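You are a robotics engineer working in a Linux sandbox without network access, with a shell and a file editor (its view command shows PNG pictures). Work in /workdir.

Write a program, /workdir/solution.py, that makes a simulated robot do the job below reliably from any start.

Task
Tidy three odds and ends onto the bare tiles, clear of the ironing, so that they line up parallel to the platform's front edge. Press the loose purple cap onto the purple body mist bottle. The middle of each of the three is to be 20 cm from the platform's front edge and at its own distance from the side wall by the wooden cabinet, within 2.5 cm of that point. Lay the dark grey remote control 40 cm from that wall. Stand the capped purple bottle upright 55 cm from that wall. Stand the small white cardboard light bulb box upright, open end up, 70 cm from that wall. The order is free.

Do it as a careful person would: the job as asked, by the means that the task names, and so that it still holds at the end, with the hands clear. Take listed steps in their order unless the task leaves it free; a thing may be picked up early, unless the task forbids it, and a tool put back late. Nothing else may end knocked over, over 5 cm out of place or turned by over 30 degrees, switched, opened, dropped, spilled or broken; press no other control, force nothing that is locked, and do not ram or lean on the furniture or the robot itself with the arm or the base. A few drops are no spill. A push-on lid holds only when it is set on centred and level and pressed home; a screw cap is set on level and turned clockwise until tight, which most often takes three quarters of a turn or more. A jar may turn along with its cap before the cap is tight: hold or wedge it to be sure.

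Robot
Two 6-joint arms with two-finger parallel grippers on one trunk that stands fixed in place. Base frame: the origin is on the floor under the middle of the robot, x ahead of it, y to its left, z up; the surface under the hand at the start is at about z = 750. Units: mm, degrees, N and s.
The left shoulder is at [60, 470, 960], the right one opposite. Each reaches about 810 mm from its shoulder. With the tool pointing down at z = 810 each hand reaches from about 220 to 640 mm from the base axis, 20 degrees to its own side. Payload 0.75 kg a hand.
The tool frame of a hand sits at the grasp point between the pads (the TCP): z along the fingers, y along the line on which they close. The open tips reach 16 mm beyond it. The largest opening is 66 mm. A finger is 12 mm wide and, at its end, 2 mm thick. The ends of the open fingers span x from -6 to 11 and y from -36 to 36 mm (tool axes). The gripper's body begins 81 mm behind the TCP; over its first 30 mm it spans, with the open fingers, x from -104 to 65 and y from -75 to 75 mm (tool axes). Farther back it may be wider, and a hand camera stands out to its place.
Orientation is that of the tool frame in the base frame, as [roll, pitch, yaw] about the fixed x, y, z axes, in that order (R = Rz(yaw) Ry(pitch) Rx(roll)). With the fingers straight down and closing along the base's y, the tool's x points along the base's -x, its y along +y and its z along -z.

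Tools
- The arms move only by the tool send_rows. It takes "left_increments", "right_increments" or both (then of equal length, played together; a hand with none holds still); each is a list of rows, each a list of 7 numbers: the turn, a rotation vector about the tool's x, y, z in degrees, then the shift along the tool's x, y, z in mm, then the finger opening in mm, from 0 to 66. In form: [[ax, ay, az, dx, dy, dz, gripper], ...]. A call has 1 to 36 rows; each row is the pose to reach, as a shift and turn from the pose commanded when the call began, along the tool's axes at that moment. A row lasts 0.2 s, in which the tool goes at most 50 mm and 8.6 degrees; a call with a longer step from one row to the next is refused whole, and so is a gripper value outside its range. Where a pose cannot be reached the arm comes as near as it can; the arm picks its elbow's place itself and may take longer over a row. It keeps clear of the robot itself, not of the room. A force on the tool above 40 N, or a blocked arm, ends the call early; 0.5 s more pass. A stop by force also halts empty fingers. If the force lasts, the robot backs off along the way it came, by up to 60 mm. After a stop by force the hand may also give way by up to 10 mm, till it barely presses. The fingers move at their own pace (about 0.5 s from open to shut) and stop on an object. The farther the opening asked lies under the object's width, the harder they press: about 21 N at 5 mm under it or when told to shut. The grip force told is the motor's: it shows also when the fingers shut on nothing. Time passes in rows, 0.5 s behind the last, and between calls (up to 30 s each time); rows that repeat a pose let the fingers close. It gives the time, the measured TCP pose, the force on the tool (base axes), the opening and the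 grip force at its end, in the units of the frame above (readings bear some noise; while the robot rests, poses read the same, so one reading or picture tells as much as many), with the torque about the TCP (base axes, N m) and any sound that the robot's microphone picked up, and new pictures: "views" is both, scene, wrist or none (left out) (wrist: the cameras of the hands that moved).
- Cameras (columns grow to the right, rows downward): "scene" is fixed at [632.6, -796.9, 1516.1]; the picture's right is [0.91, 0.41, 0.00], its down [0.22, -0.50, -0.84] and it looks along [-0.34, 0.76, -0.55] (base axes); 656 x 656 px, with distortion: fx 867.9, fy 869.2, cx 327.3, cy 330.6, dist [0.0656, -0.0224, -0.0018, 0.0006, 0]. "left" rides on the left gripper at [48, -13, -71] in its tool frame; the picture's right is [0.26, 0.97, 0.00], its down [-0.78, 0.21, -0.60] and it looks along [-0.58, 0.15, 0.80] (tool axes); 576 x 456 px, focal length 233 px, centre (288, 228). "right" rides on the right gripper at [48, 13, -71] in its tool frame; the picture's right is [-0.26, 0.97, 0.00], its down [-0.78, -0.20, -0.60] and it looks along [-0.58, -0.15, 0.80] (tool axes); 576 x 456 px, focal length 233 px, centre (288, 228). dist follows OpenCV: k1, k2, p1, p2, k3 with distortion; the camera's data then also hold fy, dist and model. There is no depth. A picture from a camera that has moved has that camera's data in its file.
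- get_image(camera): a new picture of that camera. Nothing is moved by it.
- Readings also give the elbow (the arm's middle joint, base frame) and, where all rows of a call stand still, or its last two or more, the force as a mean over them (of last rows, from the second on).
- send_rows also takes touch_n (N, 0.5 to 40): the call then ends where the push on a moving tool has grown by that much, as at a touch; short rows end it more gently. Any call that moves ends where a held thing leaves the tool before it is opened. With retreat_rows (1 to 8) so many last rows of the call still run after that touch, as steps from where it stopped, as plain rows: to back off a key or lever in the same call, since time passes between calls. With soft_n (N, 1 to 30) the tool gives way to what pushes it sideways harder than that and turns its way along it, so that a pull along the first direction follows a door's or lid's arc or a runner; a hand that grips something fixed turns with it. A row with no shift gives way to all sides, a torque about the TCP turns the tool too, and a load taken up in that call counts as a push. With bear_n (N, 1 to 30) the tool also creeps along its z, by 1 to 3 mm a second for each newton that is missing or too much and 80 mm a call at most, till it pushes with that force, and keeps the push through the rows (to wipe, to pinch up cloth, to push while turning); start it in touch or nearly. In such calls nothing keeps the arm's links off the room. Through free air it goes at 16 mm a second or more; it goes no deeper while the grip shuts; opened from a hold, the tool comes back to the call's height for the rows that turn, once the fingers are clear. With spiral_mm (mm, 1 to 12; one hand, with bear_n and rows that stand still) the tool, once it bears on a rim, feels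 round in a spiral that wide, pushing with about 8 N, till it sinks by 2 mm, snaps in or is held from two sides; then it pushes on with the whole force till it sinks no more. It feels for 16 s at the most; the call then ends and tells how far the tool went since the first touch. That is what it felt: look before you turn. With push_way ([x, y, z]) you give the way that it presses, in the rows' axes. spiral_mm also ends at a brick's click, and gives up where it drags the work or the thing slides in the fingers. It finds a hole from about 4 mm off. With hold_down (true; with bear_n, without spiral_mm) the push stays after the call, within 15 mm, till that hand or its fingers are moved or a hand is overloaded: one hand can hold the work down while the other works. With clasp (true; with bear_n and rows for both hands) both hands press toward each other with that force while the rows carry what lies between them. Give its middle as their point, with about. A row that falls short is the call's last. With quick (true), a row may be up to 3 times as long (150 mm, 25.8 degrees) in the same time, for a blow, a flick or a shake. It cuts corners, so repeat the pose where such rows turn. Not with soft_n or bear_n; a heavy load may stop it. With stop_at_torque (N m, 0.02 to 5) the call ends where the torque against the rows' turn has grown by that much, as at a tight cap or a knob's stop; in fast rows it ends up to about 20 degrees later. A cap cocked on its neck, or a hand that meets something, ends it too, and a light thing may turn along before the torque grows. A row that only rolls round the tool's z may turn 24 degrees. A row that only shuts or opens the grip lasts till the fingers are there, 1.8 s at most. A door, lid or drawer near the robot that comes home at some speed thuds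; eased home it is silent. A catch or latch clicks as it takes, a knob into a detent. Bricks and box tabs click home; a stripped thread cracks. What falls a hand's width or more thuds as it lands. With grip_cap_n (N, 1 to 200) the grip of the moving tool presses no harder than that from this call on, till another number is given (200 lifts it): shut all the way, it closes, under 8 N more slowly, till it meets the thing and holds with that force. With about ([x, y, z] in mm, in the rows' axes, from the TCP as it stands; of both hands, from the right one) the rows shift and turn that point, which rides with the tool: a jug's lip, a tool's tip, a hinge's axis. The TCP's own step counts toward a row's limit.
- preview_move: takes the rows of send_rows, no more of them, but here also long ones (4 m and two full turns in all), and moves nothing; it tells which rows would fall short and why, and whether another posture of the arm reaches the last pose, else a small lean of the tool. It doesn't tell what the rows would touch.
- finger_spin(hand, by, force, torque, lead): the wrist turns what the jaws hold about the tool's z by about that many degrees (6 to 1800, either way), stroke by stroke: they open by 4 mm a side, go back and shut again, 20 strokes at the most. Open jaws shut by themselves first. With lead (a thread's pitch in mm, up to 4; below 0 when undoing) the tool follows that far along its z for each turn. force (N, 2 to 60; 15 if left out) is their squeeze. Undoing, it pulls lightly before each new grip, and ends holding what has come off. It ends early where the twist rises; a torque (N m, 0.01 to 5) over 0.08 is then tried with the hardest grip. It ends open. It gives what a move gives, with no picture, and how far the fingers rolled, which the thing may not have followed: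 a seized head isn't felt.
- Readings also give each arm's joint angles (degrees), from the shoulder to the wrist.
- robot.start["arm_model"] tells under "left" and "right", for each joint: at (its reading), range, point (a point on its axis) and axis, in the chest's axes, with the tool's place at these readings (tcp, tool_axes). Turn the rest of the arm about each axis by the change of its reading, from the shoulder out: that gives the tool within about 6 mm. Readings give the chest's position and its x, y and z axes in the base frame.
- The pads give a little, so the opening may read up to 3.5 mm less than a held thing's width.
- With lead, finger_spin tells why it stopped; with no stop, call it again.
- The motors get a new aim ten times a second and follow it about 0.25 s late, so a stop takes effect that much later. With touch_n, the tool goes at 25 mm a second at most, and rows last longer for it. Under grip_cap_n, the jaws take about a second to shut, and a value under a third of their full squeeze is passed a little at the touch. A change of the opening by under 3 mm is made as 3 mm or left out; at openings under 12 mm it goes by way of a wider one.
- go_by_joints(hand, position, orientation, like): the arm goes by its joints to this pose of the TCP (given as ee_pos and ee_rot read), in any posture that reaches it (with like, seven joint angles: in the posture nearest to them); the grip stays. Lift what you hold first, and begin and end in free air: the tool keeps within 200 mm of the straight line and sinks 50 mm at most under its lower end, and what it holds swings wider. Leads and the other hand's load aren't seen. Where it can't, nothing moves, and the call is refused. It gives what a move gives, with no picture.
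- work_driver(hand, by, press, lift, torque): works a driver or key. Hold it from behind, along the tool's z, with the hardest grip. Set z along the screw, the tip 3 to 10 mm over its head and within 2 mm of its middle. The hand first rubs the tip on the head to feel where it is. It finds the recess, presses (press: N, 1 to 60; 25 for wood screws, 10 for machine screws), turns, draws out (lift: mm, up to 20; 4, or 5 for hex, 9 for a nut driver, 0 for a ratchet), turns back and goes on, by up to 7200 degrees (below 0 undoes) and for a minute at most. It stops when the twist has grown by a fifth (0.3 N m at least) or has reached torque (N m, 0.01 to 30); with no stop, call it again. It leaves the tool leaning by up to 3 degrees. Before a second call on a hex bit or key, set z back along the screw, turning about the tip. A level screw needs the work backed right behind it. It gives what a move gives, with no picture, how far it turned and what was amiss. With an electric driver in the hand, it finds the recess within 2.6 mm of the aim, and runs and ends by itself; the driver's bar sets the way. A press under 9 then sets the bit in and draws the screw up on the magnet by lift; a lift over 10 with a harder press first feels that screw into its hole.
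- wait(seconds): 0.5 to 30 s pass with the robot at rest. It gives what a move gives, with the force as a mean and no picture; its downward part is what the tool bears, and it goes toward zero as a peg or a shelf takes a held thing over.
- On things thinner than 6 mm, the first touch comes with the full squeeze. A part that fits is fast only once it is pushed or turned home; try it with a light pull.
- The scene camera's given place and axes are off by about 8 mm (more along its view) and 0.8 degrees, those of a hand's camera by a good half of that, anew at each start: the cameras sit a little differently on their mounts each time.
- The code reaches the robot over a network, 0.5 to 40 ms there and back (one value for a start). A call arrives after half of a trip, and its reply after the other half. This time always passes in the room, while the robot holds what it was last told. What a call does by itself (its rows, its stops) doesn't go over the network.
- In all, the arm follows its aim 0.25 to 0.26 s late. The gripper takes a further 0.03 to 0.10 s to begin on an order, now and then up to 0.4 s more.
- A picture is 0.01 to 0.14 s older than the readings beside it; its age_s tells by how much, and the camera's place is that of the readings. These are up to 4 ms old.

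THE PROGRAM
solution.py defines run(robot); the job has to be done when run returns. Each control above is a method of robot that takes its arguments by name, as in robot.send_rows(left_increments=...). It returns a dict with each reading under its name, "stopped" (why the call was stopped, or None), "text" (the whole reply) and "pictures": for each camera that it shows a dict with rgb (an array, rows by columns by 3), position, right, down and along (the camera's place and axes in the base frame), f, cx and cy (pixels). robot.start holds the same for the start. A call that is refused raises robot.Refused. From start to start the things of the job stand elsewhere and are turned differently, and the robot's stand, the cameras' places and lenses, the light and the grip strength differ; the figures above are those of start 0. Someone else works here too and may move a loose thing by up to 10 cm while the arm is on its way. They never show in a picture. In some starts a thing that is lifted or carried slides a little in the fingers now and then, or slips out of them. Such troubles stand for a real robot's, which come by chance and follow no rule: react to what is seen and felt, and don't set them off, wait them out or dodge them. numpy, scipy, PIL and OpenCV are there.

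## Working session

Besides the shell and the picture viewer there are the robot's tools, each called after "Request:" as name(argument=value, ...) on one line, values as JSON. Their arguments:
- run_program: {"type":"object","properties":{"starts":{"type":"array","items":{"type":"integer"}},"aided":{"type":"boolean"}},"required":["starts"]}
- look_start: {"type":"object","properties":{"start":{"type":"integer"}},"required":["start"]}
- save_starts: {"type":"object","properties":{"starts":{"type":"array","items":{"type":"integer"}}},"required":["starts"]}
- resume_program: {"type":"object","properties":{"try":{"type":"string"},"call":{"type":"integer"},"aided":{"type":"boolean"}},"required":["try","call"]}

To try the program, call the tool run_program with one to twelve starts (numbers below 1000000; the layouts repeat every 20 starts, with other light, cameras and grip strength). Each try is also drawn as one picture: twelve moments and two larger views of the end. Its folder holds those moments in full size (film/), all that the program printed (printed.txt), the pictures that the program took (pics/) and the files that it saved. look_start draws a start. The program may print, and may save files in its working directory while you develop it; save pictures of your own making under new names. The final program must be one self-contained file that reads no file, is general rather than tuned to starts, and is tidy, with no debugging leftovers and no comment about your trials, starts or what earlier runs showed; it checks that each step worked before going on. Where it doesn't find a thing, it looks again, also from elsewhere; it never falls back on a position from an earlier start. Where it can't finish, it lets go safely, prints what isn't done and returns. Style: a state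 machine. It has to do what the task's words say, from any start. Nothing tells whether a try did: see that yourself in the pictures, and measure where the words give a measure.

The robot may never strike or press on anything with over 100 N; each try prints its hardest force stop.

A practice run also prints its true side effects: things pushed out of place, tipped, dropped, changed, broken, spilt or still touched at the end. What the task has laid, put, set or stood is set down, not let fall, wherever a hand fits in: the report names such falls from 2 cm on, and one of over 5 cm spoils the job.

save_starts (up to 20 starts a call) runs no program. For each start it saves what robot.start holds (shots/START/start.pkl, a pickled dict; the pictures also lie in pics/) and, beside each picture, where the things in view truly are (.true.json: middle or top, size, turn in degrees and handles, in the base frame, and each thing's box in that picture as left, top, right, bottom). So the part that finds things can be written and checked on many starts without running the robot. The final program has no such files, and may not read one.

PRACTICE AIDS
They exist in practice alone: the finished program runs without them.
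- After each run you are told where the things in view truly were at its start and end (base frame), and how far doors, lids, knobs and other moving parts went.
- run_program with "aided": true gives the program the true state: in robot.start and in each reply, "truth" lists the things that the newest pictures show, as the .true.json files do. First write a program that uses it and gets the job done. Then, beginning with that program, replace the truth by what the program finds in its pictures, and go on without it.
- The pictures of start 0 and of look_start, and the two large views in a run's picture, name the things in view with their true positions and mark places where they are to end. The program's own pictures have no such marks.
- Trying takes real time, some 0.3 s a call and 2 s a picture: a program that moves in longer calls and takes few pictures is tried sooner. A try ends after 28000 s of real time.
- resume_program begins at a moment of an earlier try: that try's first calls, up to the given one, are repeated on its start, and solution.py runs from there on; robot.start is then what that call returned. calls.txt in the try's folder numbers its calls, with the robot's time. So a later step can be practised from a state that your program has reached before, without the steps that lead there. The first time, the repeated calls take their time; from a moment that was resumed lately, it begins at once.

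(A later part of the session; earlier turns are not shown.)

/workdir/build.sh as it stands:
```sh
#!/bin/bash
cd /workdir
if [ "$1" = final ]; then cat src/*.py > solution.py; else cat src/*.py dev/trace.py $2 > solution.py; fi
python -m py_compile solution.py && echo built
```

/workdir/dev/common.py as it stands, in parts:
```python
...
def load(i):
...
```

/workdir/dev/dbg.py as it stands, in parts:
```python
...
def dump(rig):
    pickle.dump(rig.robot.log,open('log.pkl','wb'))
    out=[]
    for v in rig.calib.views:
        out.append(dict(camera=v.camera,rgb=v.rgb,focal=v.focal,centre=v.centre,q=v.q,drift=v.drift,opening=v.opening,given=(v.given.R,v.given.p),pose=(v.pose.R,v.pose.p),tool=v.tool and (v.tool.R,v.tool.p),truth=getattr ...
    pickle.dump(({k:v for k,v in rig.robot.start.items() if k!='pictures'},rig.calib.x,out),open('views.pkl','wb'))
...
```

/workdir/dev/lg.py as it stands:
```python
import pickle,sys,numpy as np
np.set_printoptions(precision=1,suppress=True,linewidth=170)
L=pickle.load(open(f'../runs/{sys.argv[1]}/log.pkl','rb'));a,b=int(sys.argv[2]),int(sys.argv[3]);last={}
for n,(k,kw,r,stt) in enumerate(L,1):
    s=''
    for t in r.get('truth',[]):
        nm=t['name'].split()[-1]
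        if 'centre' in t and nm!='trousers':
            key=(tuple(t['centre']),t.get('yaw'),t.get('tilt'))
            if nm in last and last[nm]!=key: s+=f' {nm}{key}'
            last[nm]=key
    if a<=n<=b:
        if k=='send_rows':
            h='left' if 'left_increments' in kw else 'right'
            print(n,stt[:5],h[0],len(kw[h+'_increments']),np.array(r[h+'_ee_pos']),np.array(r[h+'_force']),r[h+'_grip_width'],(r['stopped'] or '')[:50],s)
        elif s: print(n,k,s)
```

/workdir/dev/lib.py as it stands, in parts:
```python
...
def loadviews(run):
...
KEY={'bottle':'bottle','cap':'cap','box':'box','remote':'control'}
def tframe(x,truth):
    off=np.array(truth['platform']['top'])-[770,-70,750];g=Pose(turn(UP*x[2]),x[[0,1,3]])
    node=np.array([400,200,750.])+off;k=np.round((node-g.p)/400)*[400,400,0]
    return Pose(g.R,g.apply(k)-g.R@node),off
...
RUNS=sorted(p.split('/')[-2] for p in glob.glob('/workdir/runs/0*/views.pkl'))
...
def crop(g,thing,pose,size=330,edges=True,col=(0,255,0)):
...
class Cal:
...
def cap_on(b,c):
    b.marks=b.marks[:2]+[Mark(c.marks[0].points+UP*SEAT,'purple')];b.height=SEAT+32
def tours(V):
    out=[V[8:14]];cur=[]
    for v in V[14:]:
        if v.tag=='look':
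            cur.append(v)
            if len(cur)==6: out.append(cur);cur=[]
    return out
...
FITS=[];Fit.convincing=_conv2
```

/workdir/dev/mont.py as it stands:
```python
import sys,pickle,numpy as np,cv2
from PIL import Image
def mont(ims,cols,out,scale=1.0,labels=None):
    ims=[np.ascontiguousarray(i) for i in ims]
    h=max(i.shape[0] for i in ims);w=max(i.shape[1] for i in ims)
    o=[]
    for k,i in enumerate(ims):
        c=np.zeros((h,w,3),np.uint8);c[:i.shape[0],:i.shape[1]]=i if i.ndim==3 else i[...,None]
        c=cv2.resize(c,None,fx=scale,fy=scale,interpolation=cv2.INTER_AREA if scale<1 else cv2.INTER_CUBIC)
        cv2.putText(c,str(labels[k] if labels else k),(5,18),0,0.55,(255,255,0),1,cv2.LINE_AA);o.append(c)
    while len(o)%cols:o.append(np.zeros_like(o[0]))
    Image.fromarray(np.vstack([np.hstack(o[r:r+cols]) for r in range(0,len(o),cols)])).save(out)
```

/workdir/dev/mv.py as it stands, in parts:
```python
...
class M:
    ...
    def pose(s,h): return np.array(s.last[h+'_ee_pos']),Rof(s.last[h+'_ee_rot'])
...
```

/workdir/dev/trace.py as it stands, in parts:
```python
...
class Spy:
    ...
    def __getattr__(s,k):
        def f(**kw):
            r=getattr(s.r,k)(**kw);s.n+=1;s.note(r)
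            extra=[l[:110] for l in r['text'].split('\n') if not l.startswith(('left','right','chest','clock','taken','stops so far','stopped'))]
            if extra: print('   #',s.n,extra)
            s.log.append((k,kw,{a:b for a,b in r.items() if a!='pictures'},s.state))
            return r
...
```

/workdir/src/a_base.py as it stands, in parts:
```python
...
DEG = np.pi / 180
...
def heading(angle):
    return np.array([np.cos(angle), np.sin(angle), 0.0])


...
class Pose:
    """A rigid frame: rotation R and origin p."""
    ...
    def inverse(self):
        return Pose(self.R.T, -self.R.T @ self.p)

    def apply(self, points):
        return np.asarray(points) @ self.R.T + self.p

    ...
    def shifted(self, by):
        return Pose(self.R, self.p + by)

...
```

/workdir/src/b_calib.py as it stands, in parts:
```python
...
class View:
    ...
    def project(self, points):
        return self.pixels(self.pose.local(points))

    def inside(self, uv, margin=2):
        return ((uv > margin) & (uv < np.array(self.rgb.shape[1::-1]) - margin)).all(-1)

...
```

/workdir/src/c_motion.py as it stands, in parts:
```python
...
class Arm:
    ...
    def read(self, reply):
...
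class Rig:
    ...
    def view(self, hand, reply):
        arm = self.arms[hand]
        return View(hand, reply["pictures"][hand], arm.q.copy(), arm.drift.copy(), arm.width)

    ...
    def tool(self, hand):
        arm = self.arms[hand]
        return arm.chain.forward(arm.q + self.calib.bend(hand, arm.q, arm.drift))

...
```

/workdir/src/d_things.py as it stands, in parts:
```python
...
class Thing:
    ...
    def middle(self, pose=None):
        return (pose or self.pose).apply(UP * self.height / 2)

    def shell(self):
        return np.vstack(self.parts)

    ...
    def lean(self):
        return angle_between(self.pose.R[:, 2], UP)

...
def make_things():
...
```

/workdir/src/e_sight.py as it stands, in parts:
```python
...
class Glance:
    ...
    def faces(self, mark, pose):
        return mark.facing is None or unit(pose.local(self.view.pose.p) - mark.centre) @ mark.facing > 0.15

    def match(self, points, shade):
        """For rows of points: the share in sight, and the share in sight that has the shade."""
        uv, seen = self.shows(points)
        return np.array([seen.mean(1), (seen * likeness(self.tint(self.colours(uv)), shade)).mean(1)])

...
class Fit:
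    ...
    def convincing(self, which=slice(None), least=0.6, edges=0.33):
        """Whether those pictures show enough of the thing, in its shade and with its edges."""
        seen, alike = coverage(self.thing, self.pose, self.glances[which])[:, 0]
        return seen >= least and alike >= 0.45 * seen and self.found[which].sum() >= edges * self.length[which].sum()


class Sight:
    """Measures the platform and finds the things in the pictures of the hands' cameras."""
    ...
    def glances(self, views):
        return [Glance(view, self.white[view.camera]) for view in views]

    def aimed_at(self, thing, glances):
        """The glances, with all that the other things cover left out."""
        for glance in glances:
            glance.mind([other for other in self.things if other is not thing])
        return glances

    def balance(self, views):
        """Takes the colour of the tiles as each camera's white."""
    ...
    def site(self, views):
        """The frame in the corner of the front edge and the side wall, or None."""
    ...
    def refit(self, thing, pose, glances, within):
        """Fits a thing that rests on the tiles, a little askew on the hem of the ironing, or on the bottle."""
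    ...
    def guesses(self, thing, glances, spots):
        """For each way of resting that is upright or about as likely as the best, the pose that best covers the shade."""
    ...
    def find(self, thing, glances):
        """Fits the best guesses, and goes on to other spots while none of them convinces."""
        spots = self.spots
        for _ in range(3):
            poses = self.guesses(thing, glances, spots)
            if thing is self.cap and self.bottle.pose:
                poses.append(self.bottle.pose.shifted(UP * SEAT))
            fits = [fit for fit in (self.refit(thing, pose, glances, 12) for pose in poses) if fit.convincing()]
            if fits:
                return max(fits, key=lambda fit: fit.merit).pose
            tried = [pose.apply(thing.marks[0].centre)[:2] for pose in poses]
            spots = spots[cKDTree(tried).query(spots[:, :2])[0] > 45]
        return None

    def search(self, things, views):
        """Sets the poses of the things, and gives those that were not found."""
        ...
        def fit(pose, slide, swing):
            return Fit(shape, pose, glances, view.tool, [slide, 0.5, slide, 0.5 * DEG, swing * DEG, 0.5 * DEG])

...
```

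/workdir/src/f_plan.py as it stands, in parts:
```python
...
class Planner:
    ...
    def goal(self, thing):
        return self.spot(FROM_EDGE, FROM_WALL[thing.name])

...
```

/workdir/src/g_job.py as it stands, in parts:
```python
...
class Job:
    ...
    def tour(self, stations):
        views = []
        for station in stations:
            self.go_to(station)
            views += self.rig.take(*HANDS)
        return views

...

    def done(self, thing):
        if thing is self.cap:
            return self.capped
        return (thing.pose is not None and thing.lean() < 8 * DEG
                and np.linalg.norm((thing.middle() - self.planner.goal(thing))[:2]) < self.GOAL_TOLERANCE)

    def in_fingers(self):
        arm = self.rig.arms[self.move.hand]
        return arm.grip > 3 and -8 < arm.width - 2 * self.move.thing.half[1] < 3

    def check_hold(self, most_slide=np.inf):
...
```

Request:
run_program(starts=[211,212,213,215], aided=true)

```text
start 211: the program ran to its end; ended at 374 s after 254 calls; force stops 0; side effects: none; picture: runs/021_start211/film.png
truly, at the start (base frame, mm): body mist bottle middle [395.0, 2.0, 818.0], turned 40.0 degrees; remote control middle [357.0, 390.0, 759.0], turned -70.0 degrees; tiled platform top [770.0, -120.0, 750.0], turned -90.0 degrees; light bulb box middle [273.0, -229.0, 809.0], turned 67.0 degrees; body mist cap middle [320.0, -100.0, 766.0], turned -90.0 degrees; pink eraser middle [300.0, -330.0, 755.0], turned -90.0 degrees
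truly, at the end (base frame, mm): body mist bottle middle [411.0, 78.0, 818.0], turned 62.0 degrees; remote control middle [357.0, 390.0, 759.0], turned -70.0 degrees; light bulb box middle [410.0, -70.0, 809.0], turned 90.0 degrees; pink eraser middle [300.0, -330.0, 755.0], turned -90.0 degrees; body mist cap middle [411.0, 78.0, 883.0], turned -46.0 degrees
LAY bottle
MOVE 20 left bottle [398.  -4.] az -15 t 45 -> [396.  73.] az 75 t -45 via 0
MOVE 63 left bottle [398.  70.] az 75 t -44 -> [414.  76.] az -0 t 45 via 0
MOVE 104 left cap [ 322. -104.] az -90 t 22 -> [414.  74.] az -45 t 22 via 0
DROP cap
press: dropped
MOVE 144 left cap [414.  73.] az -45 t 15 -> [415.  74.] az -45 t 15 via 0
   # 170 ['heard: snap']
LAY box
MOVE 185 right box [ 273. -233.] az -23 t -45 -> [ 395. -109.] az 105 t 45 via 0
approach: the box is not where it was
MOVE 203 right box [ 357. -275.] az 64 t 8 -> [412. -74.] az 90 t 7 via 0
Not done: put the remote in its place.
cpu 90 pics 94

start 212: the program ran to its end; ended at 356 s after 239 calls; force stops 0; side effects: spare bulb tipped; picture: runs/021_start212/film.png
truly, at the start (base frame, mm): body mist bottle middle [343.0, 26.0, 818.0], turned 66.0 degrees; remote control middle [375.0, 408.0, 759.0], turned -70.0 degrees; tiled platform top [770.0, -120.0, 750.0], turned -90.0 degrees; light bulb box middle [347.0, -234.0, 809.0], turned 111.0 degrees; body mist cap middle [320.0, -100.0, 766.0], turned -90.0 degrees; pink eraser middle [300.0, -330.0, 755.0], turned -90.0 degrees
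truly, at the end (base frame, mm): body mist bottle middle [411.0, 79.0, 818.0], turned 48.0 degrees; remote control middle [375.0, 408.0, 759.0], turned -70.0 degrees; light bulb box middle [350.0, -70.0, 781.0], turned -75.0 degrees; pink eraser middle [300.0, -330.0, 755.0], turned -90.0 degrees; body mist cap middle [411.0, 79.0, 883.0], turned -60.0 degrees
LAY bottle
MOVE 20 left bottle [334.  26.] az 0 t 45 -> [353.  87.] az 45 t -45 via 0
MOVE 66 left bottle [349.  90.] az 45 t -45 -> [400.  80.] az 0 t 45 via 0
MOVE 108 left cap [ 311. -100.] az -75 t 22 -> [401.  79.] az -45 t 22 via 0
DROP cap
press: dropped
MOVE 148 left cap [401.  78.] az -45 t 15 -> [402.  77.] az -45 t 15 via 0
   # 172 ['heard: snap']
LAY box
MOVE 187 right box [ 338. -234.] az 112 t -44 -> [345. -90.] az 105 t 45 via 0
Not done: put the box in its place; put the remote in its place.
cpu 91 pics 88

start 213: the program ran to its end; ended at 384 s after 238 calls; force stops 0; side effects: spare bulb tipped; picture: runs/021_start213/film.png
truly, at the start (base frame, mm): body mist bottle middle [447.0, 69.0, 818.0], turned 103.0 degrees; remote control middle [336.0, 540.0, 759.0], turned -70.0 degrees; tiled platform top [770.0, -20.0, 750.0], turned -90.0 degrees; light bulb box middle [410.0, -175.0, 809.0], turned -114.0 degrees; body mist cap middle [320.0, 0.0, 766.0], turned -90.0 degrees; pink eraser middle [300.0, -230.0, 755.0], turned -90.0 degrees
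truly, at the end (base frame, mm): body mist bottle middle [410.0, 180.0, 818.0], turned 104.0 degrees; remote control middle [336.0, 540.0, 759.0], turned -70.0 degrees; tiled platform top [770.0, -20.0, 750.0], turned -90.0 degrees; light bulb box middle [329.0, -5.0, 781.0], turned -149.0 degrees; body mist cap middle [410.0, 180.0, 883.0], turned -74.0 degrees; pink eraser middle [300.0, -230.0, 755.0], turned -90.0 degrees
LAY bottle
MOVE 20 left bottle [444.  69.] az -0 t 45 -> [335. 158.] az 60 t -45 via 0
MOVE 64 left bottle [332. 158.] az 60 t -45 -> [406. 184.] az 15 t 45 via 0
MOVE 105 left cap [317.  -0.] az -60 t 15 -> [406. 181.] az -45 t 15 via 0
DROP cap
press: dropped
MOVE 146 left cap [407. 181.] az -45 t 15 -> [407. 182.] az -45 t 15 via 0
   # 175 ['heard: snap']
LAY box
MOVE 190 right box [ 407. -174.] az 155 t -45 -> [335. -21.] az 120 t 45 via 0
Not done: put the box in its place; put the remote in its place.
cpu 125 pics 87

start 215: the program ran to its end; ended at 501 s after 353 calls; force stops 0; side effects: spare bulb tipped; picture: runs/021_start215/film.png
truly, at the start (base frame, mm): body mist bottle middle [438.0, 176.0, 818.0], turned 77.0 degrees; remote control middle [327.0, 520.0, 759.0], turned -70.0 degrees; tiled platform top [770.0, -20.0, 750.0], turned -90.0 degrees; light bulb box middle [401.0, -114.0, 809.0], turned -23.0 degrees; body mist cap middle [320.0, 0.0, 766.0], turned -90.0 degrees; pink eraser middle [300.0, -230.0, 755.0], turned -90.0 degrees
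truly, at the end (base frame, mm): body mist bottle middle [411.0, 184.0, 818.0], turned 81.0 degrees; remote control middle [410.0, 334.0, 759.0], turned 180.0 degrees; tiled platform top [770.0, -20.0, 750.0], turned -90.0 degrees; light bulb box middle [387.0, -3.0, 781.0], turned 1.0 degrees; body mist cap middle [411.0, 184.0, 883.0], turned -93.0 degrees; pink eraser middle [300.0, -230.0, 755.0], turned -90.0 degrees
LAY bottle
MOVE 20 left bottle [445. 177.] az 45 t 60 -> [396. 159.] az 30 t -30 via 0
grip: the bottle has slid in the fingers
MOVE 60 left bottle [445. 180.] az -45 t 15 -> [418. 184.] az -45 t 15 via 0
grip: the bottle has slid in the fingers
MOVE 98 left bottle [441. 183.] az -45 t 15 -> [418. 184.] az -45 t 15 via 0
grip: the bottle has slid in the fingers
MOVE 135 left bottle [438. 186.] az -45 t 15 -> [418. 184.] az -45 t 15 via 0
MOVE 177 left cap [327.   1.] az -45 t 15 -> [418. 185.] az -45 t 15 via 0
DROP cap
press: dropped
MOVE 217 left cap [418. 185.] az -45 t 15 -> [418. 186.] az -45 t 15 via 0
   # 242 ['heard: snap']
LAY box
MOVE 257 left box [ 408. -114.] az -23 t 53 -> [365.   0.] az 180 t -38 via 0
MOVE 312 left remote [334. 522.] az 20 t -0 -> [418. 334.] az -90 t 0 via 0
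Not done: put the box in its place.
cpu 131 pics 125
```

```bash
cd /workdir/dev; export OMP_NUM_THREADS=1; python lg.py 021_start215 20 160 | grep -E "grip|put_b" | cut -c1-130 | head -30; cat > r7.py <<'E'
from lib import *
ims=[];lab=[]
for run in sys.argv[1:]:
    st,x,V=loadviews(run);T=make_things();s=Sight(Cal(x),T);s.site(V[:14]);cap_on(T[0],T[1]);b=T[2]
    i=max(k for k,v in enumerate(V) if v.tag=='set_down' and v.job['thing']=='box');tour=V[i+1:i+7]
    s.search([T[0],T[2],T[3]],tour);print(run,b.pose and (b.middle(),b.pose.R[:,2]),tour[-1].truth['box'],V[i+7].tag if len(V)>i+7 else '')
    p=Pose(*V[i].job['poses']['box']);gl=s.aimed_at(b,s.overview);f=s.refit(b,p,gl,12);f.convincing();print(np.array(f.last),f.merit,b.middle(f.pose),f.pose.R[:,2])
    for k,g in enumerate(gl):
        if g.view.inside(g.view.project(f.pose.apply(b.shell()))).mean()>.5: ims.append(crop(g,b,f.pose,220));lab.append(f'{run[9:]} {k}')
mont(ims,6,'../tmp/a.png',1.0,lab)
E
python r7.py 021_start212 021_start213 021_start215
```

```text
39 grip l 5 [442.1 186.  837.3] [ 0.1 -1.4  5.1] 41.2   bottle((438.0, 176.0, 818.0), 78.0, 0)
41 grip l 4 [441.2 187.1 856.9] [  9.9 -13.6 -10. ] 42.0   bottle((438.0, 179.0, 823.0), 79.0, 1)
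44 put_b l 2 [440.9 186.8 852. ] [ 1.3 -3.6  5.9] 42.0   bottle((438.0, 179.0, 818.0), 79.0, 0)
45 put_b l 1 [440.9 186.8 851.9] [-1.5  2.8 -3. ] 42.0  
77 grip l 5 [438.9 182.5 833.6] [-3.2  2.1  5.1] 42.2   bottle((438.0, 178.0, 818.0), 79.0, 0)
79 grip l 4 [436.8 183.8 853.5] [-1.   0.5 -3.6] 42.2   bottle((435.0, 180.0, 820.0), 81.0, 0)
82 put_b l 2 [439.2 181.4 852.9] [-10.9   7.8   4.9] 42.2   bottle((436.0, 179.0, 819.0), 81.0, 3)
83 put_b l 1 [439.5 181.1 852.9] [ 3.9 -3.8 -1.1] 42.2  
114 grip l 5 [435.3 185.9 833.2] [ 0.9 -2.8  6. ] 42.2  
116 grip l 4 [433.4 186.8 855.4] [-0.9  0.8 -9.7] 42.5   bottle((432.0, 183.0, 818.0), 81.0, 0)
119 put_b l 2 [436.2 184.9 856.3] [-11.6   9.6   6.3] 42.2   bottle((434.0, 182.0, 819.0), 81.0, 3)
120 put_b l 1 [436.4 184.7 856.3] [ 6.1 -3.6  0.6] 42.2  
152 grip l 5 [432.8 189.2 833.6] [-4.6  4.2  3.8] 42.2  
154 grip l 4 [430.4 190.5 854.8] [ -1.1   0.  -11.5] 42.2   bottle((430.0, 186.0, 839.0), 81.0, 1)
021_start212 (array([473.6, 407.6, 782.5]), array([-1.,  0.,  0.])) {'name': 'light bulb box', 'centre': [350.0, -70.0, 781.0], 'size': [62.0, 62.0, 118.0], 'yaw': -75.0, 'tilt': 90, 'foot_top_z': [750.0, 812.0]} 
[  2.2   1.2 144.6   5.4] -27.258627350418585 [344.5 -82.9 900. ] [ 0.3 -0.9 -0. ]
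021_start213 (array([281. , 598.8, 780.2]), array([-1. , -0.2, -0. ])) {'name': 'light bulb box', 'centre': [329.0, -5.0, 781.0], 'size': [62.0, 62.0, 118.0], 'yaw': -149.0, 'tilt': 90, 'foot_top_z': [750.0, 812.0]} 
[  2.2   1.1 147.4   3.5] -12.892754199939574 [325.7 -21.6 897.4] [ 0.6 -0.8 -0. ]
021_start215 (array([340.4, 223. , 780.4]), array([ 1. ,  0.1, -0. ])) {'name': 'light bulb box', 'centre': [387.0, -3.0, 781.0], 'size': [62.0, 62.0, 118.0], 'yaw': 1.0, 'tilt': 90, 'foot_top_z': [750.0, 812.0]} approach
[1.8 1.8 0.  0. ] -2.9095220679245735 [384.8   0.5 897.7] [-1.   0.2  0. ]
```

View /workdir/tmp/a.png

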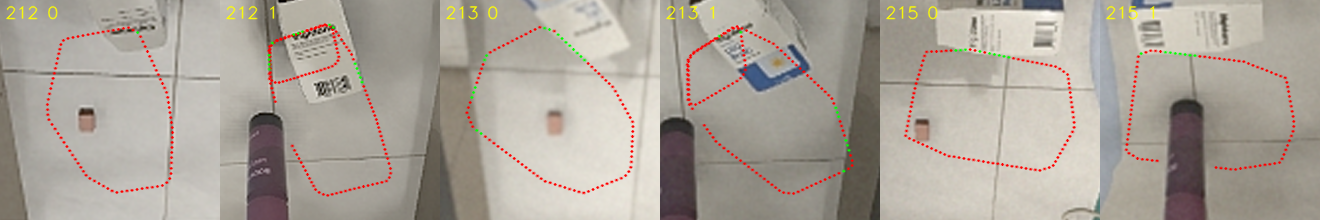

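```bash
cd /workdir/dev; export OMP_NUM_THREADS=1; cat > s4.py <<'E'
import pickle,glob,numpy as np,os,sys
rows=[]
for d in sorted(glob.glob('../runs/01[5-9]*')+glob.glob('../runs/02*')):
    if not os.path.exists(d+'/log.pkl'): continue
    L=pickle.load(open(d+'/log.pkl','rb'))
    for n,(k,kw,r,stt) in enumerate(L):
        if stt=='grip' and 'grip_cap_n' in kw:
            h='left' if 'left_increments' in kw else 'right';o=kw[h+'_increments'][-1][6]
            if o==27 and kw['grip_cap_n']==25 and L[n+2][3]=='grip':
                r2=L[n+2][2];bad=L[n+4][3]!='carry'
                rows.append((bad,f"{d[8:]} {r[h+'_grip_width']}/{r[h+'_grip_force']:.0f}>{r2[h+'_grip_width']}/{r2[h+'_grip_force']:.0f}"))
print(len(rows));print('BAD',[s for b,s in rows if b]);print([s.split()[1] for b,s in rows if not b])
E
python s4.py
cat > q12.py <<'E'
from lib import *
from multiprocessing import Pool
def one(run):
    R=[];st,x,V=loadviews(run);T=make_things();s=Sight(Cal(x),T);s.site(V[:14]);capped=False
    for k,tour in enumerate(tours(V)[:1]+tours(V)[-1:]):
        if tour[0].job['capped'] and not capped: capped=True;cap_on(T[0],T[1])
        L=[t for t in (T[0],T[1],T[3],T[2]) if not(capped and t.name=='cap')];s.overview=s.glances(tour)
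        for t in T: t.pose=None
        for t in L:
            gl=s.aimed_at(t,s.overview);spots=s.spots;tr=tour[-1].truth[KEY[t.name]];c0=tframe(x,tour[-1].truth)[0].apply(tr['centre']);best=None;fa=[]
            for rnd in range(3):
                poses=s.guesses(t,gl,spots)
                for p in poses:
                    f=s.refit(t,p,gl,12);ok=f.convincing();se,al,ln,fo=f.last;d=np.linalg.norm((t.middle(f.pose)-c0)[:2]);row=[rnd,f.merit,se,al/max(se,.01),fo,fo/max(ln,1),f.pose.R[2,2]]
                    if d<8 and (best is None or f.merit>best[0][1]): best=row,f.pose
                    if d>30 and ok: fa.append(row)
                spots=spots[cKDTree([p.apply(t.marks[0].centre)[:2] for p in poses]).query(spots[:,:2])[0]>45]
            FITS.clear();t.pose=best and best[1]
            R.append((run,k,t.name,tr['tilt'],best and best[0],fa))
    return R
if __name__=='__main__':
    cv2.setNumThreads(1)
    R=sum(Pool(2).map(one,[r for r in RUNS if r[:3] in sys.argv[1:]],1),[]);pickle.dump(R,open('../tmp/q12.pkl','wb'));np.set_printoptions(precision=2)
    print('round merit seen alike found edges up')
    for n in KEY:
        a=np.array([r[4] for r in R if r[2]==n and r[4] and r[3]<45]);print(n,len(a),'true min',a.min(0),'med',np.median(a,0),'max',a.max(0)[:1],'missing',[r[:4] for r in R if r[2]==n and not r[4]])
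        print('   lying',[np.array(r[4]) for r in R if r[2]==n and r[4] and r[3]>45])
        f=np.array([q for r in R if r[2]==n for q in r[5]])
        if len(f): print('   false',len(f));print(f[np.argsort(-f[:,1])[:6]])
E
nohup python q12.py 015 018 021 > ../tmp/q12.txt 2>&1 & sleep 560; cat ../tmp/q12.txt
```

```text
58
BAD ['016_start46 41.9/22>43.4/0', '017_start105 42.1/23>42.1/23', '018_start200 42.1/23>42.1/23', '019_start206 42.0/26>42.0/25', '019_start208 42.2/24>43.6/0', '021_start215 41.2/22>42.0/22', '021_start215 42.2/22>42.2/22', '021_start215 42.2/22>42.5/22']
['42.2/22>42.2/23', '42.2/23>42.2/22', '42.0/22>42.0/22', '42.1/25>42.1/24', '42.5/23>42.3/23', '42.2/22>42.2/22', '42.0/24>42.0/24', '42.1/24>42.1/24', '42.2/23>42.2/22', '42.2/23>42.2/23', '42.0/23>42.0/23', '42.0/23>42.0/23', '42.0/23>42.0/24', '41.9/24>41.9/24', '41.7/24>41.7/24', '41.9/23>41.9/23', '42.0/23>42.0/23', '41.9/25>41.9/25', '42.1/23>42.1/23', '42.1/23>42.1/23', '42.0/23>42.0/23', '42.0/23>42.0/23', '42.1/23>42.1/23', '41.7/27>41.7/27', '41.9/23>41.9/23', '42.1/23>42.1/23', '42.2/23>42.2/23', '41.9/23>41.9/24', '42.0/24>42.0/24', '42.1/23>42.1/24', '42.1/22>42.1/22', '42.2/20>42.2/20', '42.0/24>42.0/23', '42.2/23>42.2/23', '41.9/24>41.9/24', '42.0/23>42.0/23', '42.1/23>42.1/22', '42.2/23>42.2/23', '42.1/22>42.1/22', '42.2/21>42.2/20', '42.1/23>42.1/22', '42.2/24>42.2/23', '42.1/22>42.1/22', '42.1/23>42.1/24', '41.9/25>41.9/25', '42.0/23>42.0/22', '41.7/22>41.7/23', '41.9/23>41.9/22', '41.9/23>41.9/22', '42.2/22>42.2/22']
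round merit seen alike found edges up
bottle 44 true min [  0.   330.5    2.93   0.74 516.85   0.54   1.  ] med [  0.   531.35   6.3    0.86 910.29   0.63   1.  ] max [1.] missing []
   lying []
   false 8
[[  0.   126.47   3.03   0.94 320.5    0.41   0.  ]
 [  0.   111.41   2.93   0.94 291.53   0.4    0.01]
 [  0.    97.86   2.93   0.93 269.28   0.39   0.02]
 [  0.    94.5    3.     0.92 282.15   0.38   0.02]
 [  1.    90.57   2.93   0.79 260.87   0.38   0.01]
 [  1.    90.09   2.93   0.79 260.39   0.38   0.01]]
cap 22 true min [  0.   194.57   1.31   0.85 179.83   0.77   1.  ] med [  0.   328.06   2.38   0.97 307.86   0.95   1.  ] max [0.] missing []
   lying [array([  0.  , 346.47,   3.13,   0.99, 429.27,   0.92,   0.  ])]
box 41 true min [  0.   198.94   1.9    0.67 134.29   0.73   1.  ] med [  0.   460.42   4.41   0.8  398.6    0.84   1.  ] max [0.] missing [('021_start212', 1, 'box', 90), ('021_start213', 1, 'box', 90), ('021_start215', 1, 'box', 90)]
   lying []
   false 387
[[ 0.   73.37  1.7   0.96  0.    0.    0.  ]
 [ 0.   69.19  1.35  1.    0.    0.   -0.01]
 [ 2.   64.95  1.7   1.    0.    0.    0.  ]
 [ 1.   64.36  1.61  1.    0.    0.    0.  ]
 [ 2.   62.98  1.7   1.    0.    0.    0.  ]
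 [ 0.   59.23  1.7   0.96  0.    0.   -0.  ]]
remote 44 true min [  0.   479.73   2.     0.58 667.     0.67   1.  ] med [  0.   586.73   2.71   0.84 866.23   0.82   1.  ] max [0.] missing []
   lying []
   false 238
[[  0.   377.58   3.19   0.71 699.45   0.54   1.  ]
 [  1.   353.15   2.95   0.69 651.51   0.55   1.  ]
 [  1.   340.68   3.48   0.73 667.25   0.51   1.  ]
 [  1.   339.14   3.48   0.73 666.62   0.51   1.  ]
 [  1.   328.5    3.48   0.73 654.93   0.5    1.  ]
 [  1.   315.35   3.52   0.73 642.29   0.49   1.  ]]
```

```bash
cd /workdir; python - <<'E'
p='src/e_sight.py';s=open(p).read()
s=s.replace('''            fits = [fit for fit in (self.refit(thing, pose, glances, 12) for pose in poses) if fit.convincing()]
''','''            fits = [self.refit(thing, pose, glances, 12) for pose in poses]
            fits = [fit for fit in fits if fit.merit > 110 and fit.convincing()]
''')
open(p,'w').write(s)
p='src/g_job.py';s=open(p).read()
a=s.index('    def done(self');b=s.index('    def in_fingers(self')
s=s[:a]+'''    def done(self, thing):
        if thing is self.cap:
            return self.capped
        if thing.pose is None or thing.lean() > 8 * DEG:
            return False
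        if thing is self.remote and abs(thing.pose.R[:, 0] @ self.planner.site.R[:, 0]) > np.sin(10 * DEG):
            return False
        return np.linalg.norm((thing.middle() - self.planner.goal(thing))[:2]) < self.GOAL_TOLERANCE

'''+s[b:]
open(p,'w').write(s)
E
cd dev; cat > s5.py <<'E'
import pickle,glob,numpy as np,os,sys
np.set_printoptions(precision=0,suppress=True)
for d in sorted(glob.glob('../runs/01[4-9]*')+glob.glob('../runs/02*')):
    if not os.path.exists(d+'/log.pkl'): continue
    L=pickle.load(open(d+'/log.pkl','rb'));last={}
    M=[(int(l.split()[1]),l.split()[2],l.split()[3]) for l in open(d+'/printed.txt') if l.startswith('MOVE')]
    for n,(k,kw,r,stt) in enumerate(L,1):
        for t in r.get('truth',[]):
            nm=t['name'].split()[-1]
            if nm not in('bottle','cap','box','control'): continue
            c=np.array(t['centre'])
            if nm in last and np.linalg.norm(c-last[nm][0])>15:
                n0=last[nm][1];held=any(L[j][3] in('grip','carry','set_down','press','put_back') for j in range(n0-1,n))
                m=[x for x in M if x[0]<n][-1:] ;same=m and m[0][2][:3]==nm[:3].replace('con','rem')
                if not(held and same) and not(nm=='cap' and c[2]>850):
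                    h=m[0][1] if m else 'left';p0=np.array(L[n0-1][2][h+'_ee_pos']);p1=np.array(r[h+'_ee_pos'])
                    print(d[8:],nm,f'{n0}{L[n0-1][3][:4]}>{n}{stt[:4]}',m,last[nm][0][:2],(c-last[nm][0])[:2],'tcp',p0-last[nm][0],p1-last[nm][0])
            last[nm]=c,n
E
python s5.py
```

```text
Traceback (most recent call last):
  File "/workdir/dev/s5.py", line 16, in <module>
    h=m[0][1] if m else 'left';p0=np.array(L[n0-1][2][h+'_ee_pos']);p1=np.array(r[h+'_ee_pos'])
                                           ~~~~~~~~~~^^^^^^^^^^^^^
KeyError: 'right_ee_pos'
```

```bash
cd /workdir/dev; python - <<'E'
s=open('s5.py').read()
s=s.replace("p0=np.array(L[n0-1][2][h+'_ee_pos']);p1=np.array(r[h+'_ee_pos'])","g=lambda j:np.array([x[2][h+'_ee_pos'] for x in L[:j] if h+'_ee_pos' in x[2]][-1]);p0=g(n0);p1=g(n)")
open('s5.py','w').write(s)
E
python s5.py
```

```text
014_start0 box 113appr>114appr [(111, 'right', 'box')] [ 262. -140.] [ 65. -61.] tcp [ -1. -16. 123.] [ 1. -2. 89.]
014_start2 box 111appr>112appr [(109, 'right', 'box')] [ 365. -240.] [ 60. -16.] tcp [-13.   4. 121.] [-0.  4. 90.]
014_start2 box 113appr>114let_ [(109, 'right', 'box')] [ 426. -256.] [24. -6.] tcp [-61.  20.  90.] [-62.  20.  89.]
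015_start21 box 116appr>117appr [(114, 'right', 'box')] [ 285. -168.] [54. 56.] tcp [  7. -27. 120.] [-4.  5. 78.]
015_start25 control 184appr>185appr [(182, 'left', 'remote')] [273. 343.] [ 67. -49.] tcp [ 40.  16. 172.] [-6. -1. 27.]
015_start31 box 119appr>120appr [(117, 'right', 'box')] [ 273. -229.] [ 59. -32.] tcp [-10. -16. 124.] [-5. -2. 84.]
016_start40 control 161appr>162appr [(159, 'left', 'remote')] [374. 424.] [-34. -49.] tcp [ -0.   2. 172.] [-5.  4. 27.]
016_start40 control 163appr>164let_ [(159, 'left', 'remote')] [340. 375.] [-20. -30.] tcp [29. 53. 28.] [28. 53. 27.]
016_start47 box 66appr>67appr [(64, 'left', 'cap')] [461. -58.] [-54. -54.] tcp [-150.   93.  119.] [-90.  59.   2.]
018_start200 control 234appr>235appr [(232, 'left', 'remote')] [374. 424.] [-42. -45.] tcp [ -1.   1. 170.] [-5.  4. 27.]
018_start202 box 135look>136appr [(135, 'right', 'box')] [ 365. -240.] [15. -2.] tcp [  23. -181.  283.] [-14.   3. 126.]
018_start202 box 137appr>138let_ [(135, 'right', 'box')] [ 386. -242.] [51. -8.] tcp [-35.   5. 126.] [-36.   5. 125.]
018_start204 control 200appr>201appr [(198, 'left', 'remote')] [342. 243.] [ 23. -47.] tcp [-19.  -4. 170.] [ 1.  6. 35.]
021_start211 box 187appr>188appr [(185, 'right', 'box')] [ 273. -229.] [ 57. -28.] tcp [ 95. -41. 131.] [  4.   5. 102.]
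021_start211 box 189appr>190let_ [(185, 'right', 'box')] [ 330. -257.] [ 26. -13.] tcp [-54.  33. 102.] [-54.  33. 100.]
```

```bash
cd /workdir/dev; export OMP_NUM_THREADS=1; cat > q13.py <<'E'
from lib import *
from multiprocessing import Pool
def one(run):
    rng=np.random.default_rng(0);R=[];st,x,V=loadviews(run);T=make_things();s=Sight(Cal(x),T);s.balance(V[:14]);capped=False;N={t.name:t for t in T}
    for i,v in enumerate(V):
        if v.tag not in('approach','grip','carry'): continue
        if v.job['capped'] and not capped: capped=True;cap_on(T[0],T[1])
        t=N[v.job['thing']]
        for o in T: o.pose=v.job['poses'][o.name] and Pose(*v.job['poses'][o.name])
        if v.tag!='approach': t.pose=v.tool@Pose(*v.job['grasp']).inverse()
        gl=s.glances([v])
        for o in T:
            if o is t or not o.pose: continue
            d=np.linalg.norm((o.middle()-v.tool.p)[:2]);g,=s.aimed_at(o,gl);m=o.marks[0]
            se,al=g.match(o.pose.apply(m.probes)[None],m.shade)[:,0]*g.faces(m,o.pose)
            p2=o.pose.shifted(heading(rng.uniform(0,7))*rng.uniform(55,100));s2,a2=g.match(p2.apply(m.probes)[None],m.shade)[:,0]*g.faces(m,p2)
            R.append((run,i,v.tag,t.name,o.name,d,se,al/max(se,.01),s2,a2/max(s2,.01)))
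    return R
if __name__=='__main__':
    cv2.setNumThreads(1)
    R=sum(Pool(2).map(one,[r for r in RUNS if r[:3] in ('015','016','017','018')],1),[])
    for n in KEY:
        a=np.array([r[5:] for r in R if r[4]==n]);a=a[a[:,0]<250];v=a[:,1]>.5;w=a[:,3]>.5
        print(n,len(a),'visible',v.mean().round(2),'alike pct',np.percentile(a[v,2],[0,1,5,50]).round(2).tolist(),'moved: caught',(w&(a[:,4]<.15)).mean().round(2))
    print([(r[0][4:],r[1],r[2],r[3],r[4],round(r[5]),round(r[6],2),round(r[7],2)) for r in R if r[6]>.5 and r[7]<.25][:30])
E
python q13.py
```

```text
bottle 553 visible 0.19 alike pct [0.52, 0.55, 0.56, 0.76] moved: caught 0.11
cap 236 visible 0.29 alike pct [0.82, 0.88, 0.94, 1.0] moved: caught 0.21
box 390 visible 0.09 alike pct [0.61, 0.61, 0.66, 0.95] moved: caught 0.12
remote 57 visible 0.04 alike pct [1.0, 1.0, 1.0, 1.0] moved: caught 0.07
[]
```

```bash
cd /workdir; sed -i "s/^                    print('MOVE',spy.n,m.hand,m.thing.name.*/                    open('moves.txt','a').write(f\"MOVE {spy.n} {m.hand} {m.thing.name} {d(m.start@m.grasp)} -> {d(m.target@m.grasp)} via {len(m.route)-2}\\\\n\")/; s/            if extra: print('   #',s.n,extra)/            extra=[l for l in extra if l!='heard: snap']\n            if extra: print('   #',s.n,extra)/; s/        print('cpu %.0f'.*/        pass/" dev/trace.py; ./build.sh dev; grep -n "moves.txt" solution.py
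```

```text
built
1670:                    open('moves.txt','a').write(f"MOVE {spy.n} {m.hand} {m.thing.name} {d(m.start@m.grasp)} -> {d(m.target@m.grasp)} via {len(m.route)-2}\n")
```

Request:
run_program(starts=[112,113,114,115,116,117,118,119,120,121,122,123])

```text
start 112: the program ran to its end; ended at 308 s after 215 calls; force stops 0; side effects: none; picture: runs/022_start112/film.png
truly, at the start (base frame, mm): body mist bottle middle [343.0, 26.0, 818.0], turned 67.0 degrees; remote control middle [375.0, 408.0, 759.0], turned -70.0 degrees; tiled platform top [770.0, -120.0, 750.0], turned -90.0 degrees; light bulb box middle [347.0, -234.0, 809.0], turned 111.0 degrees; body mist cap middle [320.0, -100.0, 766.0], turned -90.0 degrees; pink eraser middle [300.0, -330.0, 755.0], turned -90.0 degrees
truly, at the end (base frame, mm): body mist bottle middle [411.0, 80.0, 818.0], turned 67.0 degrees; remote control middle [410.0, 232.0, 759.0], turned 180.0 degrees; light bulb box middle [409.0, -69.0, 809.0], turned 180.0 degrees; pink eraser middle [300.0, -330.0, 755.0], turned -90.0 degrees; body mist cap middle [411.0, 80.0, 883.0], turned -60.0 degrees
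approach: the remote is not where it was
All done.

start 113: the program ran to its end; ended at 300 s after 206 calls; force stops 0; side effects: none; picture: runs/022_start113/film.png
truly, at the start (base frame, mm): body mist bottle middle [447.0, 69.0, 818.0], turned 103.0 degrees; remote control middle [336.0, 540.0, 759.0], turned -70.0 degrees; tiled platform top [770.0, -20.0, 750.0], turned -90.0 degrees; light bulb box middle [410.0, -175.0, 809.0], turned -114.0 degrees; body mist cap middle [320.0, 0.0, 766.0], turned -90.0 degrees; pink eraser middle [300.0, -230.0, 755.0], turned -90.0 degrees
truly, at the end (base frame, mm): body mist bottle middle [412.0, 182.0, 818.0], turned 103.0 degrees; remote control middle [410.0, 335.0, 759.0], turned -180.0 degrees; light bulb box middle [412.0, 34.0, 809.0], turned -91.0 degrees; body mist cap middle [412.0, 182.0, 883.0], turned -71.0 degrees; pink eraser middle [300.0, -230.0, 755.0], turned -90.0 degrees
approach: the box is not where it was
All done.

start 114: the program ran to its end; ended at 284 s after 204 calls; force stops 0; side effects: none; picture: runs/022_start114/film.png
truly, at the start (base frame, mm): body mist bottle middle [485.0, -24.0, 818.0], turned -27.0 degrees; remote control middle [443.0, 337.0, 759.0], turned -70.0 degrees; tiled platform top [820.0, -70.0, 750.0], turned -90.0 degrees; light bulb box middle [478.0, -131.0, 809.0], turned -7.0 degrees; grey trousers middle [494.0, -843.0, 764.0], its own corners (two of the hem, then the upper outer ends) [[272.0, -1110.0, 752.0], [468.0, -1272.0, 756.0], [704.0, -902.0, 756.0], [832.0, -626.0, 757.0]], the middle of its top edge [784.0, -796.0, 752.0], 54% lying open; body mist cap middle [370.0, -50.0,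 766.0], turned -90.0 degrees
truly, at the end (base frame, mm): body mist bottle middle [461.0, 134.0, 818.0], turned -27.0 degrees; remote control middle [460.0, 286.0, 759.0], turned 180.0 degrees; tiled platform top [820.0, -70.0, 750.0], turned -90.0 degrees; light bulb box middle [461.0, -13.0, 809.0], turned -1.0 degrees; body mist cap middle [461.0, 134.0, 883.0], turned -91.0 degrees; pink eraser middle [350.0, -280.0, 755.0], turned -90.0 degrees
truly, parts that move: top left built-in cupboard drawer slides from 0 (shut) to 353 (open) mm: 0 at the start, 0 to 0 on the way, 0 at the end; left built-in cupboard door turns from 0 (shut) to 108 (open) degrees: 0 at the start, 0 to 0 on the way, 0 at the end; middle left built-in cupboard drawer slides from 0 (shut) to 353 (open) mm: 0 at the start, 0 to 0 on the way, 0 at the end
All done.

start 115: the program ran to its end; ended at 316 s after 220 calls; force stops 0; side effects: none; picture: runs/022_start115/film.png
truly, at the start (base frame, mm): body mist bottle middle [438.0, 176.0, 818.0], turned 78.0 degrees; remote control middle [327.0, 520.0, 759.0], turned -70.0 degrees; tiled platform top [770.0, -20.0, 750.0], turned -90.0 degrees; light bulb box middle [401.0, -114.0, 809.0], turned -23.0 degrees; body mist cap middle [320.0, 0.0, 766.0], turned -90.0 degrees; pink eraser middle [300.0, -230.0, 755.0], turned -90.0 degrees
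truly, at the end (base frame, mm): body mist bottle middle [414.0, 183.0, 818.0], turned 74.0 degrees; remote control middle [408.0, 334.0, 759.0], turned -180.0 degrees; tiled platform top [770.0, -20.0, 750.0], turned -90.0 degrees; light bulb box middle [411.0, 38.0, 809.0], turned 1.0 degrees; body mist cap middle [414.0, 183.0, 883.0], turned -90.0 degrees; pink eraser middle [300.0, -230.0, 755.0], turned -90.0 degrees
approach: the box is not where it was
All done.

start 116: the program ran to its end; ended at 313 s after 212 calls; force stops 0; side effects: none; picture: runs/022_start116/film.png
truly, at the start (base frame, mm): body mist bottle middle [370.0, 59.0, 818.0], turned -121.0 degrees; remote control middle [280.0, 432.0, 759.0], turned -70.0 degrees; tiled platform top [770.0, -70.0, 750.0], turned -90.0 degrees; light bulb box middle [419.0, -275.0, 809.0], turned 86.0 degrees; body mist cap middle [320.0, -50.0, 766.0], turned -90.0 degrees; pink eraser middle [300.0, -280.0, 755.0], turned -90.0 degrees
truly, at the end (base frame, mm): body mist bottle middle [410.0, 132.0, 818.0], turned -120.0 degrees; remote control middle [408.0, 284.0, 759.0], turned 180.0 degrees; tiled platform top [770.0, -70.0, 750.0], turned -90.0 degrees; light bulb box middle [409.0, -17.0, 809.0], turned 179.0 degrees; body mist cap middle [410.0, 132.0, 883.0], turned -73.0 degrees; pink eraser middle [300.0, -280.0, 755.0], turned -90.0 degrees
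approach: the remote is not where it was
All done.

start 117: the program ran to its end; ended at 290 s after 205 calls; force stops 0; side effects: none; picture: runs/022_start117/film.png
truly, at the start (base frame, mm): body mist bottle middle [478.0, 203.0, 819.0], turned -161.0 degrees; remote control middle [377.0, 442.0, 759.0], turned -70.0 degrees; tiled platform top [770.0, -20.0, 750.0], turned -90.0 degrees; light bulb box middle [430.0, -210.0, 809.0], turned 60.0 degrees; body mist cap middle [320.0, 0.0, 766.0], turned -90.0 degrees; pink eraser middle [300.0, -230.0, 755.0], turned -90.0 degrees
truly, at the end (base frame, mm): body mist bottle middle [410.0, 183.0, 818.0], turned -162.0 degrees; remote control middle [408.0, 334.0, 759.0], turned 180.0 degrees; tiled platform top [770.0, -20.0, 750.0], turned -90.0 degrees; light bulb box middle [411.0, 32.0, 809.0], turned 89.0 degrees; body mist cap middle [410.0, 183.0, 883.0], turned -75.0 degrees; pink eraser middle [300.0, -230.0, 755.0], turned -90.0 degrees
All done.

start 118: the program ran to its end; ended at 278 s after 201 calls; force stops 0; side effects: none; picture: runs/022_start118/film.png
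truly, at the start (base frame, mm): body mist bottle middle [432.0, 14.0, 818.0], turned -34.0 degrees; remote control middle [391.0, 380.0, 759.0], turned -70.0 degrees; tiled platform top [820.0, -70.0, 750.0], turned -90.0 degrees; light bulb box middle [359.0, -179.0, 809.0], turned 131.0 degrees; body mist cap middle [370.0, -50.0, 766.0], turned -90.0 degrees; pink eraser middle [350.0, -280.0, 755.0], turned -90.0 degrees
truly, at the end (base frame, mm): body mist bottle middle [459.0, 130.0, 818.0], turned -35.0 degrees; remote control middle [458.0, 288.0, 759.0], turned 180.0 degrees; light bulb box middle [459.0, -15.0, 809.0], turned -180.0 degrees; body mist cap middle [459.0, 130.0, 883.0], turned -60.0 degrees; pink eraser middle [350.0, -280.0, 755.0], turned -90.0 degrees
All done.

start 119: the program ran to its end; ended at 287 s after 197 calls; force stops 0; side effects: none; picture: runs/022_start119/film.png
truly, at the start (base frame, mm): body mist bottle middle [433.0, 8.0, 818.0], turned 17.0 degrees; remote control middle [328.0, 422.0, 759.0], turned -70.0 degrees; tiled platform top [770.0, -20.0, 750.0], turned -90.0 degrees; light bulb box middle [306.0, -139.0, 809.0], turned 14.0 degrees; body mist cap middle [320.0, 0.0, 766.0], turned -90.0 degrees; pink eraser middle [300.0, -230.0, 755.0], turned -90.0 degrees
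truly, at the end (base frame, mm): body mist bottle middle [409.0, 185.0, 818.0], turned 17.0 degrees; remote control middle [408.0, 338.0, 759.0], turned -180.0 degrees; light bulb box middle [409.0, 40.0, 809.0], turned 1.0 degrees; body mist cap middle [409.0, 185.0, 883.0], turned -45.0 degrees; pink eraser middle [300.0, -230.0, 755.0], turned -90.0 degrees
All done.

start 120: the program ran to its end; ended at 283 s after 194 calls; force stops 0; side effects: none; picture: runs/022_start120/film.png
truly, at the start (base frame, mm): body mist bottle middle [432.0, 27.0, 818.0], turned 69.0 degrees; remote control middle [374.0, 424.0, 759.0], turned -70.0 degrees; tiled platform top [770.0, -70.0, 750.0], turned -90.0 degrees; light bulb box middle [262.0, -140.0, 809.0], turned 170.0 degrees; body mist cap middle [320.0, -50.0, 766.0], turned -90.0 degrees; pink eraser middle [300.0, -280.0, 755.0], turned -90.0 degrees
truly, at the end (base frame, mm): body mist bottle middle [409.0, 133.0, 818.0], turned 69.0 degrees; remote control middle [409.0, 285.0, 759.0], turned -180.0 degrees; light bulb box middle [410.0, -19.0, 809.0], turned 180.0 degrees; body mist cap middle [409.0, 133.0, 883.0], turned -45.0 degrees; pink eraser middle [300.0, -280.0, 755.0], turned -90.0 degrees
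All done.

start 121: the program ran to its end; ended at 518 s after 365 calls; force stops 0; side effects: none; picture: runs/022_start121/film.png
truly, at the start (base frame, mm): body mist bottle middle [480.0, 33.0, 819.0], turned -4.0 degrees; remote control middle [310.0, 486.0, 759.0], turned -70.0 degrees; tiled platform top [770.0, -70.0, 750.0], turned -90.0 degrees; light bulb box middle [285.0, -168.0, 809.0], turned -167.0 degrees; body mist cap middle [320.0, -50.0, 766.0], turned -90.0 degrees; pink eraser middle [300.0, -280.0, 755.0], turned -90.0 degrees
truly, at the end (base frame, mm): body mist bottle middle [404.0, 134.0, 818.0], turned 0.0 degrees; remote control middle [407.0, 286.0, 759.0], turned -180.0 degrees; tiled platform top [770.0, -70.0, 750.0], turned -90.0 degrees; light bulb box middle [409.0, -12.0, 809.0], turned 180.0 degrees; body mist cap middle [404.0, 134.0, 883.0], turned -45.0 degrees; pink eraser middle [300.0, -280.0, 755.0], turned -90.0 degrees
approach: the bottle is not where it was
approach: the bottle is not where it was
grip: the bottle is not in the fingers
grip: the bottle has slid in the fingers
carry: stopped in row 5 (left hand): the held thing left the tool; the commanded pose is now the measured one
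All done.

start 122: the program ran to its end; ended at 282 s after 200 calls; force stops 0; side effects: none; picture: runs/022_start122/film.png
truly, at the start (base frame, mm): body mist bottle middle [495.0, -59.0, 818.0], turned 131.0 degrees; remote control middle [397.0, 292.0, 759.0], turned -70.0 degrees; tiled platform top [820.0, -120.0, 750.0], turned -90.0 degrees; light bulb box middle [365.0, -240.0, 809.0], turned 1.0 degrees; body mist cap middle [370.0, -100.0, 766.0], turned -90.0 degrees; pink eraser middle [350.0, -330.0, 755.0], turned -90.0 degrees
truly, at the end (base frame, mm): body mist bottle middle [460.0, 83.0, 818.0], turned 131.0 degrees; remote control middle [458.0, 236.0, 759.0], turned -180.0 degrees; light bulb box middle [460.0, -69.0, 809.0], turned 1.0 degrees; pink eraser middle [350.0, -330.0, 755.0], turned -90.0 degrees; body mist cap middle [460.0, 83.0, 883.0], turned -75.0 degrees
All done.

start 123: the program ran to its end; ended at 287 s after 205 calls; force stops 0; side effects: none; picture: runs/022_start123/film.png
truly, at the start (base frame, mm): body mist bottle middle [480.0, 34.0, 819.0], turned -122.0 degrees; remote control middle [320.0, 485.0, 759.0], turned -70.0 degrees; tiled platform top [770.0, -70.0, 750.0], turned -90.0 degrees; light bulb box middle [366.0, -140.0, 809.0], turned 144.0 degrees; body mist cap middle [320.0, -50.0, 766.0], turned -90.0 degrees; pink eraser middle [300.0, -280.0, 755.0], turned -90.0 degrees
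truly, at the end (base frame, mm): body mist bottle middle [404.0, 139.0, 818.0], turned -123.0 degrees; remote control middle [409.0, 281.0, 759.0], turned 0.0 degrees; light bulb box middle [409.0, -17.0, 809.0], turned 180.0 degrees; body mist cap middle [404.0, 139.0, 883.0], turned -91.0 degrees; pink eraser middle [300.0, -280.0, 755.0], turned -90.0 degrees
All done.
```

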